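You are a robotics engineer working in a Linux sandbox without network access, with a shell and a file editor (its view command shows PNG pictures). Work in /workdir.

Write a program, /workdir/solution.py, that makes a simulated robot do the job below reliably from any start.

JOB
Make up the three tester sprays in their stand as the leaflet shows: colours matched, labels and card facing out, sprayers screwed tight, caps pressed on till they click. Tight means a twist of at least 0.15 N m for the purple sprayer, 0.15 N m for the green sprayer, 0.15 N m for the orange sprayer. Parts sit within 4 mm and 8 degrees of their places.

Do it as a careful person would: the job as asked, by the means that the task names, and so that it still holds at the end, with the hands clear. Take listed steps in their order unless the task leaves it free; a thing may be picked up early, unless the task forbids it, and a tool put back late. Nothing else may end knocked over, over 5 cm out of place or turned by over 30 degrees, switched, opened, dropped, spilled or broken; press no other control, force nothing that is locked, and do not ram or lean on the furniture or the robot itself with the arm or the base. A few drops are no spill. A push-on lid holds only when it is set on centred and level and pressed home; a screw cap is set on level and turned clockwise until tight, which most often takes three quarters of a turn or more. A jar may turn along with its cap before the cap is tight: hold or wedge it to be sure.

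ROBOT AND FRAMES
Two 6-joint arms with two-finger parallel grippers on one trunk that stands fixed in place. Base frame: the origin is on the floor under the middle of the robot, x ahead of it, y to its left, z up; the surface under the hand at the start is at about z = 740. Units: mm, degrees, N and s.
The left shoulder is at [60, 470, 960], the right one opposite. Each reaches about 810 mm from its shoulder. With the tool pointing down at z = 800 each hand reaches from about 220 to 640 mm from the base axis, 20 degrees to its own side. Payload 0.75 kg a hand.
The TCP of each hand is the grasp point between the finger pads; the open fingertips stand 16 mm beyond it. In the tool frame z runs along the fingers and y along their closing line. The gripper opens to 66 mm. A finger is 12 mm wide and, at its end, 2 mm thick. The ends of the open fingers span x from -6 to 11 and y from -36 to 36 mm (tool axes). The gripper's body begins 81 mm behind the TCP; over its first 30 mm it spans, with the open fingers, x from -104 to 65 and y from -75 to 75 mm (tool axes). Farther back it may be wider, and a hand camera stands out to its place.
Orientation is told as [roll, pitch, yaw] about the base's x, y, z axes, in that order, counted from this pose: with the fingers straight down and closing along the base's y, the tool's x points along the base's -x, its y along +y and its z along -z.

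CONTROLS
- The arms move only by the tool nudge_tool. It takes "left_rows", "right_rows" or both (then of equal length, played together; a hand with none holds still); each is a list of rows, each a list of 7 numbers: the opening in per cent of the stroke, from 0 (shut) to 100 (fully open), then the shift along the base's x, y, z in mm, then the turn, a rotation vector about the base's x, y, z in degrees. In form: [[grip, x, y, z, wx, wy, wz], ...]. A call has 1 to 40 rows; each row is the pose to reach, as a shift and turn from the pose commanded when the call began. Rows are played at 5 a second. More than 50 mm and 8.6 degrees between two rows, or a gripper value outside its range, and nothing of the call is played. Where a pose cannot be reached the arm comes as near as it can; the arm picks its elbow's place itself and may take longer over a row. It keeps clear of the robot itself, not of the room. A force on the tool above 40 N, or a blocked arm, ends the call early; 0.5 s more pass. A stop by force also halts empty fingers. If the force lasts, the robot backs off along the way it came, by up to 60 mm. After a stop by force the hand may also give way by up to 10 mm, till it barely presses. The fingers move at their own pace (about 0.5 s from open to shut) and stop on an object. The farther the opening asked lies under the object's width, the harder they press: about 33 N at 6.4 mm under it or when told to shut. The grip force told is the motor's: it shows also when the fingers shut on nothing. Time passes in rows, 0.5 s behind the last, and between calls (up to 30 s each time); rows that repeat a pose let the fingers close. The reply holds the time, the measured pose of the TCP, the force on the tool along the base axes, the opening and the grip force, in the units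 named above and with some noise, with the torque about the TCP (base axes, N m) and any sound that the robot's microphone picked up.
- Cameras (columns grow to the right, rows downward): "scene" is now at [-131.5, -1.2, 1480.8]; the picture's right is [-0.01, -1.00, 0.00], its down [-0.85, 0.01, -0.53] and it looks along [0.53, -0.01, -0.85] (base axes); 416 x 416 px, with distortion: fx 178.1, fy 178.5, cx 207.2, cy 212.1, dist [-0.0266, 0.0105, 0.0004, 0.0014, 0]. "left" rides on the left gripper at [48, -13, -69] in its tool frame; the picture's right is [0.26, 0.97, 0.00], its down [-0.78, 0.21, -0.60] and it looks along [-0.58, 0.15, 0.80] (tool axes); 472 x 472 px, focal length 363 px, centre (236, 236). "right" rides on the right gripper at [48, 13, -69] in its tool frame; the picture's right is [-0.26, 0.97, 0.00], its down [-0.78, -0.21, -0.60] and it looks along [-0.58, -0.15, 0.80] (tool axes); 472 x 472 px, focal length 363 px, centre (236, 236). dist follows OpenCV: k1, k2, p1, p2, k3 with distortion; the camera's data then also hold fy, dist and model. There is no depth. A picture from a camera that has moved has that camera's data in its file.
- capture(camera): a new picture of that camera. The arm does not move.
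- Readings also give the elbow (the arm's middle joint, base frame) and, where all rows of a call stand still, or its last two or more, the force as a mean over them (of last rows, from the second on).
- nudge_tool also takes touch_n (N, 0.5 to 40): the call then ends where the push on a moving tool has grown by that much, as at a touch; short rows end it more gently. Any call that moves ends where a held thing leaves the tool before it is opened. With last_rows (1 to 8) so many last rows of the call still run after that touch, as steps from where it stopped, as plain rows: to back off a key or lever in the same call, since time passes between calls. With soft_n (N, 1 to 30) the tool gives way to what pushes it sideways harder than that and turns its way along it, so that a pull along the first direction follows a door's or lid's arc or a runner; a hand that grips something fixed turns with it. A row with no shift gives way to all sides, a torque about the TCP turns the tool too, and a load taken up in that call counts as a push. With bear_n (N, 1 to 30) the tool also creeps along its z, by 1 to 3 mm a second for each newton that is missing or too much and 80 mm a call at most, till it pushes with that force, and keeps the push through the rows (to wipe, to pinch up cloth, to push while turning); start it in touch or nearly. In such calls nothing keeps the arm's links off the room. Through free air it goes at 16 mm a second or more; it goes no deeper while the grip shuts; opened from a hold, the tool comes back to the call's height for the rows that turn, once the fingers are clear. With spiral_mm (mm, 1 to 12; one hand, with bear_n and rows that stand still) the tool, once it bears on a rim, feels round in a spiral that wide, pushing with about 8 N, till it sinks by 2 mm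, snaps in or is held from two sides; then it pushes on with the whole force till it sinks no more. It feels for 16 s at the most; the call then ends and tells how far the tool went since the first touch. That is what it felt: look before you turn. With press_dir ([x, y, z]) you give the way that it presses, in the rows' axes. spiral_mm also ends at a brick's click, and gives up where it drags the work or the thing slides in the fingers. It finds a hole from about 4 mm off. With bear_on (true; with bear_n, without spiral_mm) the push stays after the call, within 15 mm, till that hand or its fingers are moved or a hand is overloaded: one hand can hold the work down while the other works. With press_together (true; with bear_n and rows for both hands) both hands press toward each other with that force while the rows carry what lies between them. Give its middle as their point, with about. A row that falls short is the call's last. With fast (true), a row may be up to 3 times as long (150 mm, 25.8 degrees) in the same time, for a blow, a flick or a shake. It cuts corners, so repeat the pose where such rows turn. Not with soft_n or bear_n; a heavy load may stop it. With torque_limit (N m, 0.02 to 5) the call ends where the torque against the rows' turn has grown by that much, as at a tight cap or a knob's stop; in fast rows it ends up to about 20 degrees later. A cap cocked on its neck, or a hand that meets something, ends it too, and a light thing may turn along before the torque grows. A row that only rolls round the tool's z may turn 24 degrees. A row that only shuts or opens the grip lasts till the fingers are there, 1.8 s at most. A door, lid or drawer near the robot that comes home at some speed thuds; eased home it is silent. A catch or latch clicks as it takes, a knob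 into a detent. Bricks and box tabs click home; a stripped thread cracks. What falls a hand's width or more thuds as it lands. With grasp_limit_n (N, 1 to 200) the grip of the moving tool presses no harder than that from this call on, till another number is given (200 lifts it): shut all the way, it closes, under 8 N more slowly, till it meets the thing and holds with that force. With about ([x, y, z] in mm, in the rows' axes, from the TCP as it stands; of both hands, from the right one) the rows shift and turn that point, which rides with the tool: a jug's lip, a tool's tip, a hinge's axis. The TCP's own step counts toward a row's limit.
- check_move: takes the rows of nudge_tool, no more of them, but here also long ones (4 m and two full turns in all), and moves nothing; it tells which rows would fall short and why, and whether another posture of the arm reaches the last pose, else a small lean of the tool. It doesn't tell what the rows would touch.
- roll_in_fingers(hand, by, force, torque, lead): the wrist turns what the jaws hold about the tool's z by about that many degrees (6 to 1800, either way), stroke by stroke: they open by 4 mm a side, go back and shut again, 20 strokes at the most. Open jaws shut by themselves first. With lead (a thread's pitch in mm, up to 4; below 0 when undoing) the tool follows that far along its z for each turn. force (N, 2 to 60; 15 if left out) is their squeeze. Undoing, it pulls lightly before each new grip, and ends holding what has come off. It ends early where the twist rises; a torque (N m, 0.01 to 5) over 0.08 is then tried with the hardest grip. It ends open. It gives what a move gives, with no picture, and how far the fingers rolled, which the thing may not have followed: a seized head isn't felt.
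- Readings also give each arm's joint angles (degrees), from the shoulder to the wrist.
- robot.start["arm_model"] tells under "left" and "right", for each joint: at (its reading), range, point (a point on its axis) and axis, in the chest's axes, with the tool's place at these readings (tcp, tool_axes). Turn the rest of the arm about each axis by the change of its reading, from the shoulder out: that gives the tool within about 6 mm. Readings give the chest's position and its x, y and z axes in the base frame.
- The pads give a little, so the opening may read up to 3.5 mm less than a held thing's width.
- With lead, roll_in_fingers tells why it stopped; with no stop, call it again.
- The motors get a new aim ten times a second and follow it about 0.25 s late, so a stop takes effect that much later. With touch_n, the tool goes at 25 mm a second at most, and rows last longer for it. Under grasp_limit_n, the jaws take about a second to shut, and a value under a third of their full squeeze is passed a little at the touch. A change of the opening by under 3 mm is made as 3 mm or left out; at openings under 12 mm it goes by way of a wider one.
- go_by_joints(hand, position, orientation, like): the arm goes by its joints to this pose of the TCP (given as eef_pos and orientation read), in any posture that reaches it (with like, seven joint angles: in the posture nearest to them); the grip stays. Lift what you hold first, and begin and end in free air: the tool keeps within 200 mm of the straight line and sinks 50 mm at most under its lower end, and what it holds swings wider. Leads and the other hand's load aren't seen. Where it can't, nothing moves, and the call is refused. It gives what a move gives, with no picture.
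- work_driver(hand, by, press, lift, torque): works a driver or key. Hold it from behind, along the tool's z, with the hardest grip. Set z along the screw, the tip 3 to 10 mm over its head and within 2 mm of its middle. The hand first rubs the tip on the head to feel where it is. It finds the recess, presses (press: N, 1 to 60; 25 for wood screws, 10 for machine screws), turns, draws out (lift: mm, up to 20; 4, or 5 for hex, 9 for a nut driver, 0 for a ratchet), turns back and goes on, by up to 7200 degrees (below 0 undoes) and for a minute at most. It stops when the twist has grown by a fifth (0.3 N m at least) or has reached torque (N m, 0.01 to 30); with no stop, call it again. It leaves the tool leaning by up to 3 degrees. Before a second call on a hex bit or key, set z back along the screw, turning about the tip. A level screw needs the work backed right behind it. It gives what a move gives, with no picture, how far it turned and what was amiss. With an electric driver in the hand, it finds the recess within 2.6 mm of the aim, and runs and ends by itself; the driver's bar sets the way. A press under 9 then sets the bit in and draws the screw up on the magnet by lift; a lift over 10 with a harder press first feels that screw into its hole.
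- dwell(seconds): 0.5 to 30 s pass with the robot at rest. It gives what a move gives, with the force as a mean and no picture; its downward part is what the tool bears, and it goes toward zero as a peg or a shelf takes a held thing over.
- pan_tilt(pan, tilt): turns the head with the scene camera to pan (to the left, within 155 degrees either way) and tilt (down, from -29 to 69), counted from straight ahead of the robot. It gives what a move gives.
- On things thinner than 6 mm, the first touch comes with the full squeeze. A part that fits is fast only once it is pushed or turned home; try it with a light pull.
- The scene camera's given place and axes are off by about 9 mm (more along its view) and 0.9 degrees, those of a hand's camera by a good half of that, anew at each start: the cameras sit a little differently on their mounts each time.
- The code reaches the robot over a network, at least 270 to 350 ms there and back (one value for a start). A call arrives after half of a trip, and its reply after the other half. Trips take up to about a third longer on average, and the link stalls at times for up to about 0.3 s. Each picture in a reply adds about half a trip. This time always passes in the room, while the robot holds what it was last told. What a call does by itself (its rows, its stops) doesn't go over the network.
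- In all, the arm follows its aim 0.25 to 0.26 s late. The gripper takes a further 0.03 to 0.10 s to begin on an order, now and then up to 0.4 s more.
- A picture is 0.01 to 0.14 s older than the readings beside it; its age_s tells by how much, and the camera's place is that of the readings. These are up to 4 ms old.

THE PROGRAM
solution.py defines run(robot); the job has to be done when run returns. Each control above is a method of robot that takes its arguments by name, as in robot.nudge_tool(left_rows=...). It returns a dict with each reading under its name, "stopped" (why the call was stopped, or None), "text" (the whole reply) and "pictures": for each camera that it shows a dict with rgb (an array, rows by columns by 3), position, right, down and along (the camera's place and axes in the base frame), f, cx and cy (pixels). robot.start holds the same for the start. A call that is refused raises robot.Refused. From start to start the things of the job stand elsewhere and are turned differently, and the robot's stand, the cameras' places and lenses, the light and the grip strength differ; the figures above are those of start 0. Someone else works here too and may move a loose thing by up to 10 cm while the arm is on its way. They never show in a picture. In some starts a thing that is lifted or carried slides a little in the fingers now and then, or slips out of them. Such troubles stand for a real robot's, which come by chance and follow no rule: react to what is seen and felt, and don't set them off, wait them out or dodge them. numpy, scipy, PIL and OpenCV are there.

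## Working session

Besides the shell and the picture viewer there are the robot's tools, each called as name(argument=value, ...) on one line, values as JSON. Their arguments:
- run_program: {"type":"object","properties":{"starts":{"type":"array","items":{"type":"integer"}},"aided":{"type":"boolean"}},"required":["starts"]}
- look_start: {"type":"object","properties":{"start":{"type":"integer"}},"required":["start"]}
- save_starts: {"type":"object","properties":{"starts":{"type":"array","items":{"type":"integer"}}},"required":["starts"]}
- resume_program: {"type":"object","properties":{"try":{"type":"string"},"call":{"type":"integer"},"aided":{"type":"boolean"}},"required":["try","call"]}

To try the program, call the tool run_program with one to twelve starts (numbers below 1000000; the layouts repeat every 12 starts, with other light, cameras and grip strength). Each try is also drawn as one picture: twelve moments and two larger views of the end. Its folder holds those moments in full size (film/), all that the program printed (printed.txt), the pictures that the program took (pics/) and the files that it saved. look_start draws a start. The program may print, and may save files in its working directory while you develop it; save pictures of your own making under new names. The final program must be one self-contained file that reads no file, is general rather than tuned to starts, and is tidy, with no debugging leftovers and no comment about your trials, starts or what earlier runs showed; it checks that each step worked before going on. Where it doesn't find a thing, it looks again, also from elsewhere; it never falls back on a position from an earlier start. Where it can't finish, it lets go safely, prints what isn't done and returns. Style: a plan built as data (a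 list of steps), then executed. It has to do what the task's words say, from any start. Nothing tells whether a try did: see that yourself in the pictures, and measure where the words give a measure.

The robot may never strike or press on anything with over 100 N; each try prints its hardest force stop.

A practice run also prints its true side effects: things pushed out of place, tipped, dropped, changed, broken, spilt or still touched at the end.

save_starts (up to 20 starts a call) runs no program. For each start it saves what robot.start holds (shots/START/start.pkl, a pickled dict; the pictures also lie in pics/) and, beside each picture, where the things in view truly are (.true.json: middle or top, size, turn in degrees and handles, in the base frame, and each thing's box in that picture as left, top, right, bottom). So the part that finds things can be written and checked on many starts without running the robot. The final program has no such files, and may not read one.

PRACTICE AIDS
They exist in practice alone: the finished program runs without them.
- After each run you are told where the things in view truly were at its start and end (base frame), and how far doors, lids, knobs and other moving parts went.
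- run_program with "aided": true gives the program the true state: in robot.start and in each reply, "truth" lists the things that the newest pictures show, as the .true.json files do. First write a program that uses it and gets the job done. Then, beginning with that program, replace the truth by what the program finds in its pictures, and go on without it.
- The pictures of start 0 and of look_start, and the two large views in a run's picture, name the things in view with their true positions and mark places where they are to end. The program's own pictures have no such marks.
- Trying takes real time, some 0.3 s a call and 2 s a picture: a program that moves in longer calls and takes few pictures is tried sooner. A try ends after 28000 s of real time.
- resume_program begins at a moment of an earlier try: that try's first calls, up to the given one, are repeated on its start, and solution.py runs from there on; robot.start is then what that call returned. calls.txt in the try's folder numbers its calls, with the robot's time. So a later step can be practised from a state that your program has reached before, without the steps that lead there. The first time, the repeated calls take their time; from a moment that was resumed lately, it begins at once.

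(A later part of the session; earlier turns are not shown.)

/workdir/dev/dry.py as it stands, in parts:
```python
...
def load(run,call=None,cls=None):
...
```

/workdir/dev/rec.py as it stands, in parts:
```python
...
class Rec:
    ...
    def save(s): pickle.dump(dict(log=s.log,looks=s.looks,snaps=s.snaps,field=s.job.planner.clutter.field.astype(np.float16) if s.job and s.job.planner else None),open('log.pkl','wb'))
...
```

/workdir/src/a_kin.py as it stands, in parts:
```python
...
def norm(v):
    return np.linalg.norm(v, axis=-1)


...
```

View /workdir/m.png

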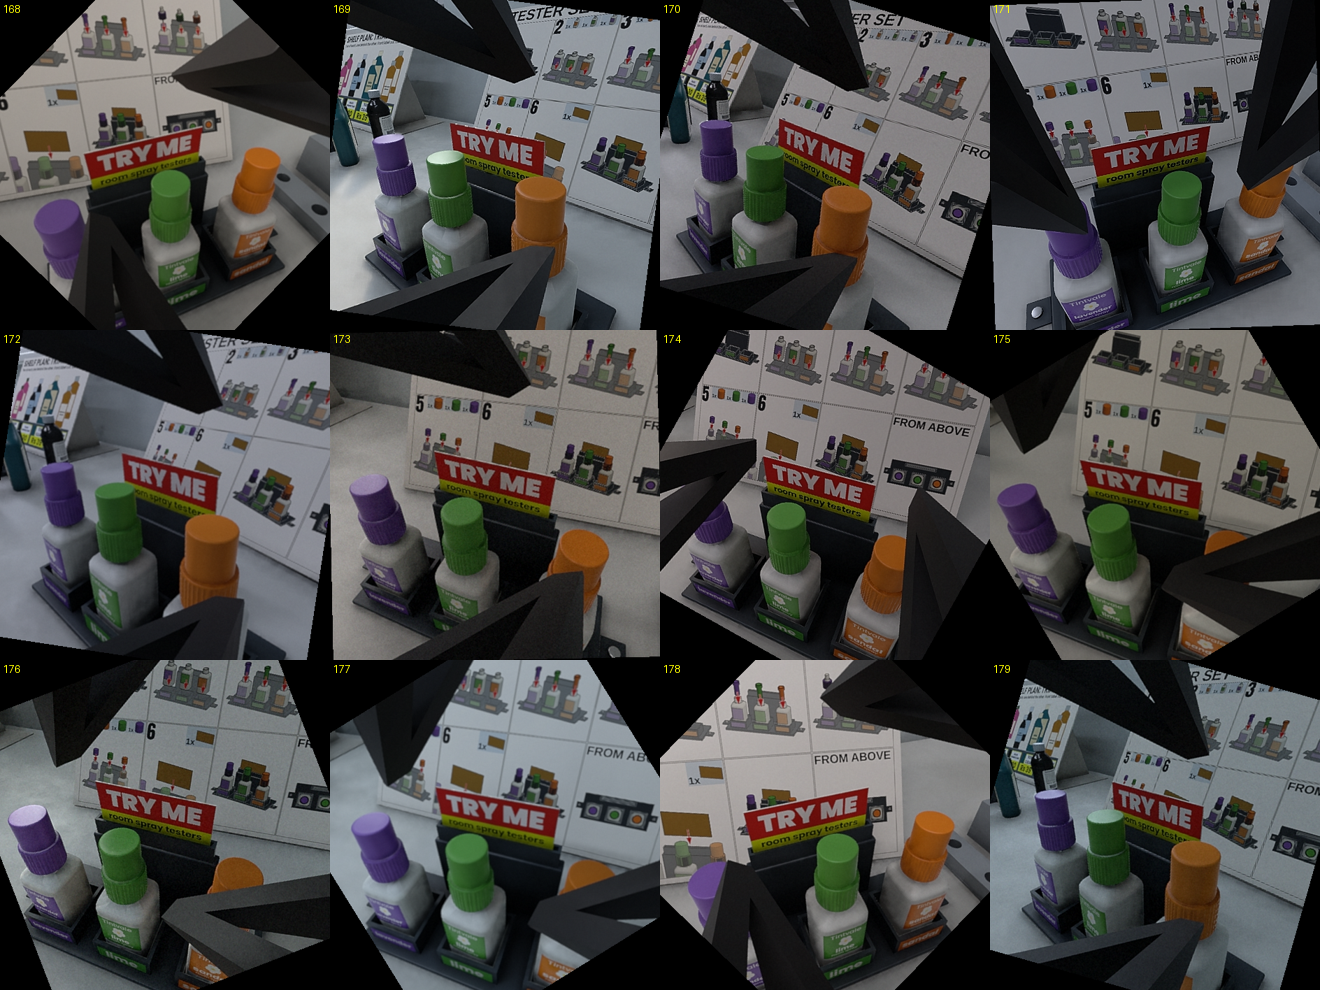

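View /workdir/runs/035_start172/film.png

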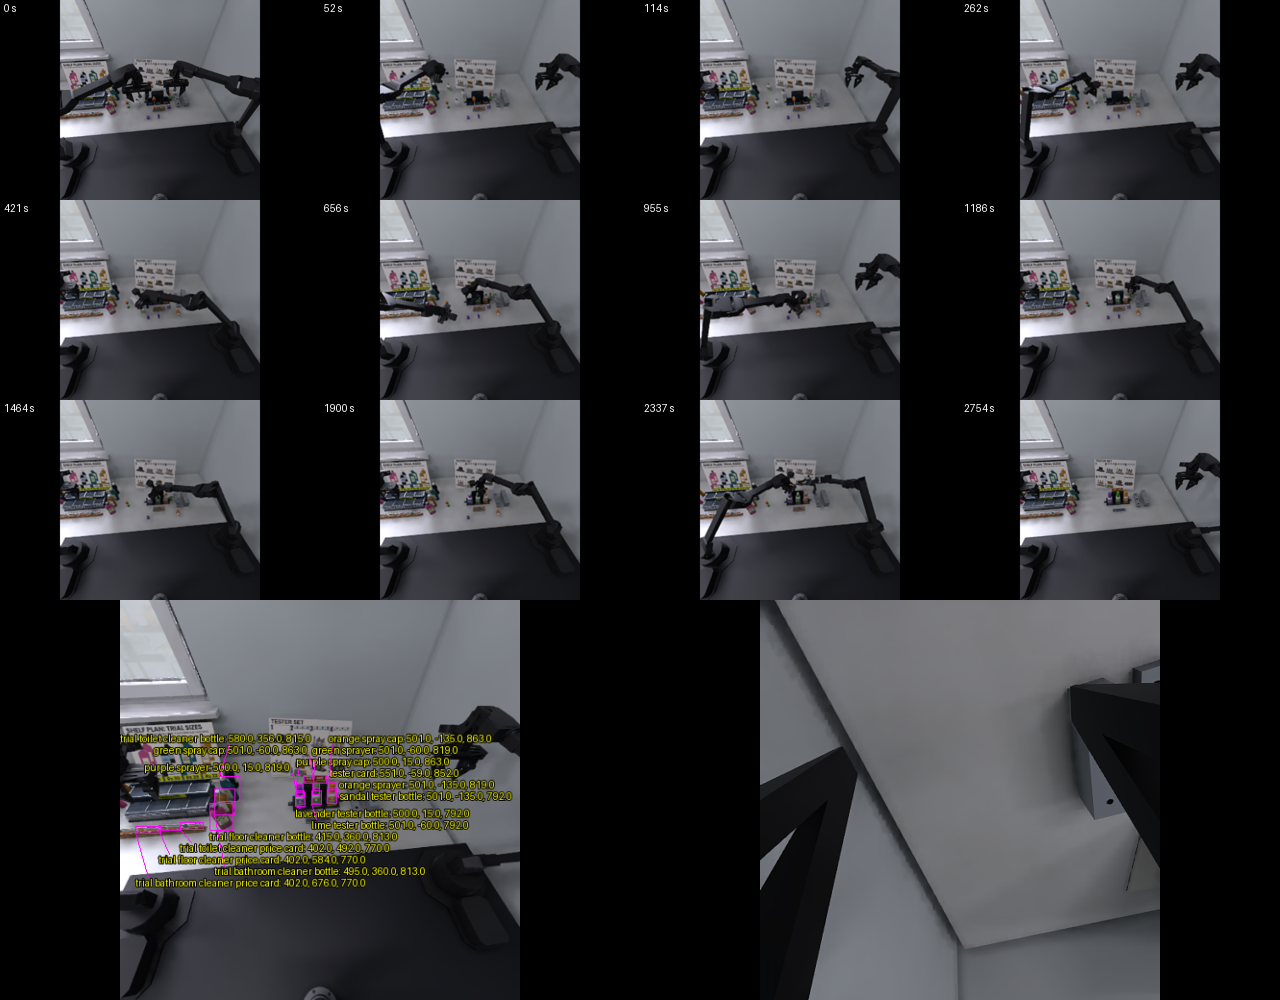

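```bash
cd /workdir && head -5 runs/035_start172/calls.txt; grep -n -i "left the tool\|snap\|thud\|crack" runs/035_start172/calls.txt | head -20; ls runs/035_start172/pics | wc -l; ls runs/035_start172/pics | head -8; cat runs/035_start172/pics/$(ls runs/035_start172/pics | grep json | sed -n 100p); sed -n 2290,2312p solution.py; grep -n "def tighten" -A45 solution.py
```

```text
1 2.1 s go_by_joints
2 4.1 s go_by_joints
3 7.2 s nudge_tool
4 7.5 s capture
5 10.6 s nudge_tool
762
000_left.json
000_left.png
000_right.json
000_right.png
000_scene.json
000_scene.png
005_left.json
005_left.png
{"position": [511.7, -29.1, 974.0], "right": [-0.8978, -0.4042, 0.1749], "down": [-0.4191, 0.9062, -0.0572], "along": [-0.1354, -0.1247, -0.9829], "f": 363.1, "cx": 236.0, "cy": 236.0, "age_s": 0.112}
# --------------------------------------------------------------------- job

# Each step is done for all parts of its kind. One with no outcome only prepares, and may fail.
Step = collections.namedtuple("Step", "action kind outcome")
PLAN = [
    Step("make_room", "sprayer", None),
    Step("make_room", "cartridge", None),
    Step("make_room", "cap", None),
    Step("place", "bottle", "in its pocket with the label out"),
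    Step("place", "cartridge", "in its bottle"),
    Step("screw", "sprayer", "screwed tight"),
    Step("click", "cap", "pressed on"),
    Step("place", "card", "in its slot"),
    Step("inspect", "bottle", "seen in its place at the end"),
    Step("inspect", "cap", "seen in its place at the end"),
    Step("inspect", "card", "seen in its place at the end")]
ATTEMPTS = 5
PATIENCE = 5000    # seconds after which a failed step is no longer repeated


class Job(Handling):
    """The actions of the plan. Each may be repeated, and raises Trouble unless it has worked."""
2247:    def tighten(self, sprayer):
2248-        """Screws the sprayer down in strokes, till the twist is high in two grips in a row."""
2249-        sprayer.T = pose(sprayer.p)
2250-        hand, grasps = self.planner.stroke(sprayer)
2251-        arm, twists, firm = self.arms[hand], [], False
2252-        self.approach(sprayer, arm, grasps[0], 31)
2253-        poses = pose(sprayer.p) @ grasps
2254-        path = arm.angles(shifted(poses, -np.outer(1 + np.arange(len(poses)) / 24, UP)))
2255-        for _ in range(4 + 200 // (len(path) - 1)):
2256-            self.grip(sprayer, arm, poses[0], 31, 27)
2257-            k, width, was_firm, firm = 0, arm.gap, firm, False
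2258-            while k < len(path) - 1 and not firm and arm.gap > width - 1.2:
2259-                steps = path[k + 1:k + (3 if was_firm and k < 8 else 5)]
2260-                stopped = arm.follow(steps, torque_limit=TIGHT + 0.08)
2261-                k += len(steps)
2262-                twists.append(arm.torque[2])
2263-                firm = stopped or twists[-1] > TIGHT + np.clip(np.median(twists), 0.03, 0.08)
2264-            self.open_on_collar(sprayer, arm)
2265-            if firm and was_firm and k <= 8:
2266-                self.draw_back(arm)
2267-                return
2268-            arm.follow(arm.angles(poses[k::-1]))
2269-        raise Trouble(f"the {sprayer} does not get tight")
2270-
2271-    def snaps(self):
2272-        return sum("snap" in sound or "click" in sound for arm in self.arms.values() for sound in arm.sounds)
2273-
2274-    def press(self, cap):
2275-        """Presses on the cap with shut fingers, harder and harder till it clicks."""
2276-        cap.T = pose(cap.p)
2277-        hand, grasp = self.planner.poke(cap)
2278-        arm, snaps = self.arms[hand], self.snaps()
2279-        self.approach(cap, arm, grasp, 36)
2280-        T = pose(cap.p) @ grasp
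2281-        arm.jaws(0)
2282-        arm.settle(shifted(T, 4 * UP), 0.8, PAD)
2283-        for force in (4, 10, 14, 18, 22):
2284-            arm.follow([arm.angles(shifted(T, -2 * UP))], pace=0.4, push=np.array([0, 0, -force, 0, 0, 0.0]))
2285-            if self.snaps() > snaps:
2286-                break
2287-        arm.line(shifted(T, 30 * UP), pace=0.4)
2288-        arm.jaws(OPEN)
2289-
2290-
2291-# --------------------------------------------------------------------- job
2292-
```

```bash
cd /workdir && cat > dev/cart.py <<'E'
"""For each try and bottle: crops of the mouth in the pictures around the time the cartridge goes in."""
import glob,os,json,sys,numpy as np,cv2
from PIL import Image,ImageDraw
mid={168:(550,-60),169:(550,-60),170:(550,-60),171:(500,-110),172:(500,-60),173:(550,-60),174:(550,-60),175:(550,-60),176:(500,-210),177:(550,-60),178:(500,-60),179:(500,-160)}
HUE=[(120,150),(35,75),(5,22)]
S=150;M=Image.new('RGB',(9*S,4*S))
for i,(s,(x,y)) in enumerate(mid.items()):
    fs=sorted(glob.glob(f'runs/035_start{s}/pics/*_[lr]*.png'),key=lambda f:int(os.path.basename(f).split('_')[0]))
    for c in range(3):
        p=np.array([x,y+75-75*c,832.]);best=None
        for f in fs:
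            j=json.load(open(f[:-4]+'.json'));d=p-j['position'];z=d@j['along'];n=int(os.path.basename(f).split('_')[0])
            if n<200 or z<60 or d[2]/np.linalg.norm(d)>-0.55:continue
            u,v=j['cx']+j['f']*(d@j['right'])/z,j['cy']+j['f']*(d@j['down'])/z
            if not(40<u<432 and 40<v<432):continue
            k=j['f']/z;r=int(38*k);im=Image.open(f).convert('RGB').crop((int(u-r),int(v-r),int(u+r),int(v+r))).resize((S,S),Image.BICUBIC)
            h=cv2.cvtColor(np.array(im),cv2.COLOR_RGB2HSV);m=((h[...,0]>=HUE[c][0])&(h[...,0]<=HUE[c][1])&(h[...,1]>70)&(h[...,2]>35)).astype(np.uint8)
            cnt,lab,st,cen=cv2.connectedComponentsWithStats(m);pale=(h[...,1]<50)&(h[...,2]>70)
            for q in range(1,cnt):
                a=st[q,4]*(76/S)**2
                if 50<a<330 and np.linalg.norm(cen[q]-S/2)<35:
                    b=(lab==q).astype(np.uint8);ring=cv2.dilate(b,np.ones((21,21)))>cv2.dilate(b,np.ones((7,7)))
                    hole=st[q,4]/(st[q,2]*st[q,3])
                    sc=pale[ring].mean()+0.15*k-d[2]/np.linalg.norm(d)*0.5
                    if best is None or sc>best[0]:best=(sc,im,n)
        if best:
            im=best[1];ImageDraw.Draw(im).text((3,3),f'{s} {"lav lime sandal".split()[c]} #{best[2]}',fill='yellow');M.paste(im,((i%3*3+c)*S,i//3*S))
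M.save('m.png')
E
python3 dev/cart.py; cat runs/035_start172/printed.txt
```

```text
Setback: the left arm stopped in row 5 (left hand): the held thing left the tool; the commanded pose is now the measured one.
Setback: the right arm stopped in row 11 (right hand): the held thing left the tool; the commanded pose is now the measured one.
Setback: the left arm stopped in row 4 (left hand): the held thing left the tool; the commanded pose is now the measured one.
The three testers are made up.
```

View /workdir/m.png

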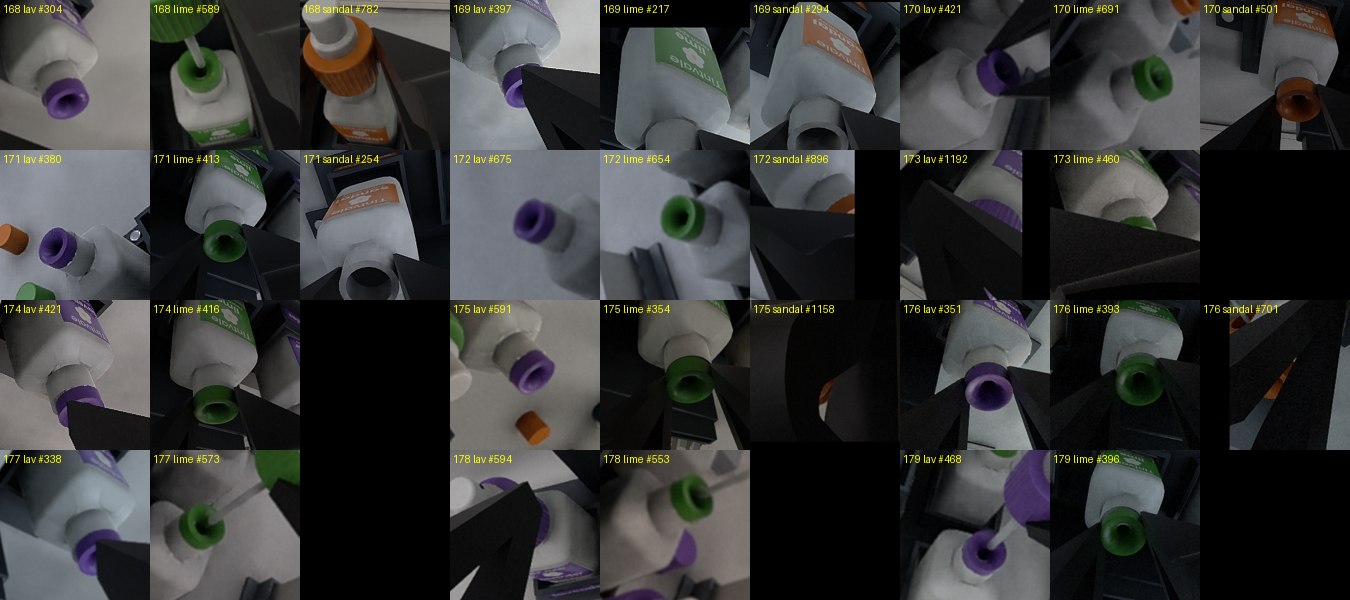

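```bash
cd /workdir && cat > dev/cart2.py <<'E'
"""For each try: the picture that best shows the three cartridges in the bottles."""
import glob,os,json,sys,numpy as np,cv2
from PIL import Image,ImageDraw
mid={168:(550,-60),169:(550,-60),170:(550,-60),171:(500,-110),172:(500,-60),173:(550,-60),174:(550,-60),175:(550,-60),176:(500,-210),177:(550,-60),178:(500,-60),179:(500,-160)}
HUE=[(118,150,60),(35,75,80),(3,22,130)]
S=330;M=Image.new('RGB',(4*S,3*S))
for i,(s,(x,y)) in enumerate(mid.items()):
    fs=sorted(glob.glob(f'runs/035_start{s}/pics/*_[lr]*.png'),key=lambda f:int(os.path.basename(f).split('_')[0]));best=None
    for f in fs:
        n=int(os.path.basename(f).split('_')[0])
        if not 330<n<(820 if s==172 else 620):continue
        j=json.load(open(f[:-4]+'.json'));h=cv2.cvtColor(cv2.imread(f),cv2.COLOR_BGR2HSV);sc=[]
        for c in range(3):
            d=np.array([x,y+75-75*c,832.])-j['position'];z=d@j['along'];k=j['f']/max(z,1);v=0
            uv=np.array([j['cx']+k*(d@j['right']),j['cy']+k*(d@j['down'])])
            m=((h[...,0]>=HUE[c][0])&(h[...,0]<=HUE[c][1])&(h[...,1]>HUE[c][2])&(h[...,2]>30)).astype(np.uint8)
            cnt,lab,st,cen=cv2.connectedComponentsWithStats(m)
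            for q in range(1,cnt):
                a=st[q,4]/k**2
                if z>60 and np.linalg.norm(cen[q]-uv)/k<20 and a<380:v=max(v,min(a,200)/200)
            sc.append(v)
        t=min(sc)+0.3*sum(sc)
        if best is None or t>best[0]:best=(t,f,j,n)
    t,f,j,n=best;up=np.array([0,0,1.]);a=np.degrees(np.arctan2(np.dot(j['right'],up),-np.dot(j['down'],up)))
    im=Image.open(f).convert('RGB').point(lambda v:255*(v/255)**0.75).rotate(a,Image.BICUBIC,expand=False).resize((S,S));ImageDraw.Draw(im).text((3,3),f'{s} #{n}',fill='yellow');M.paste(im,(i%4*S,i//4*S))
M.save('m.png')
E
python3 dev/cart2.py
```

```text
(no output)
```

View /workdir/m.png

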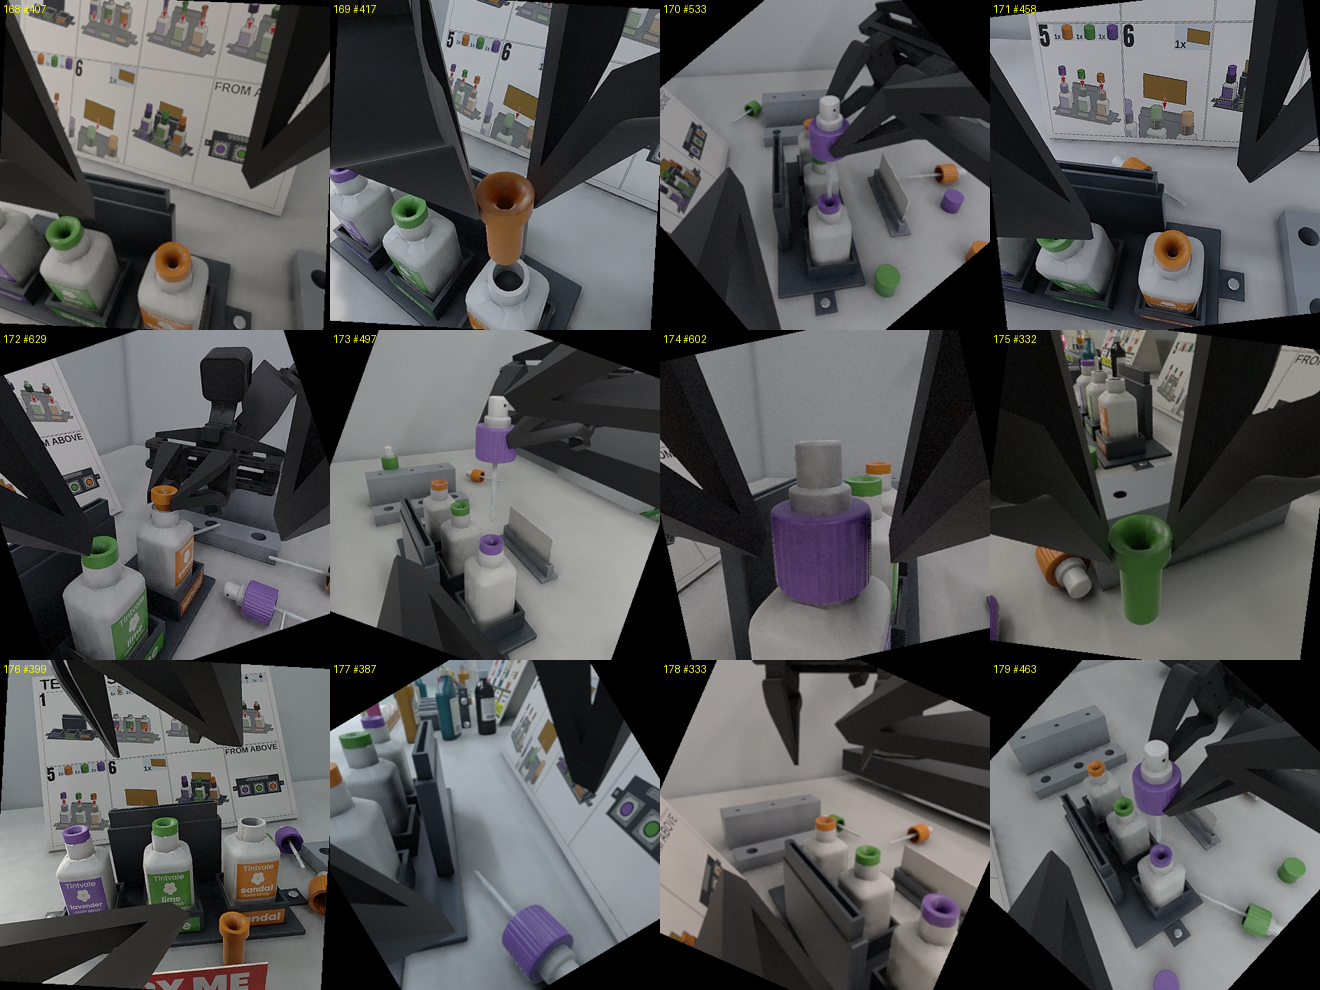

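```bash
cd /workdir && cmp solution.py bak/final_035.py && cmp solution.py runs/035_start179/solution.py && echo "solution.py = the tried file"
```

```text
solution.py = the tried file
```

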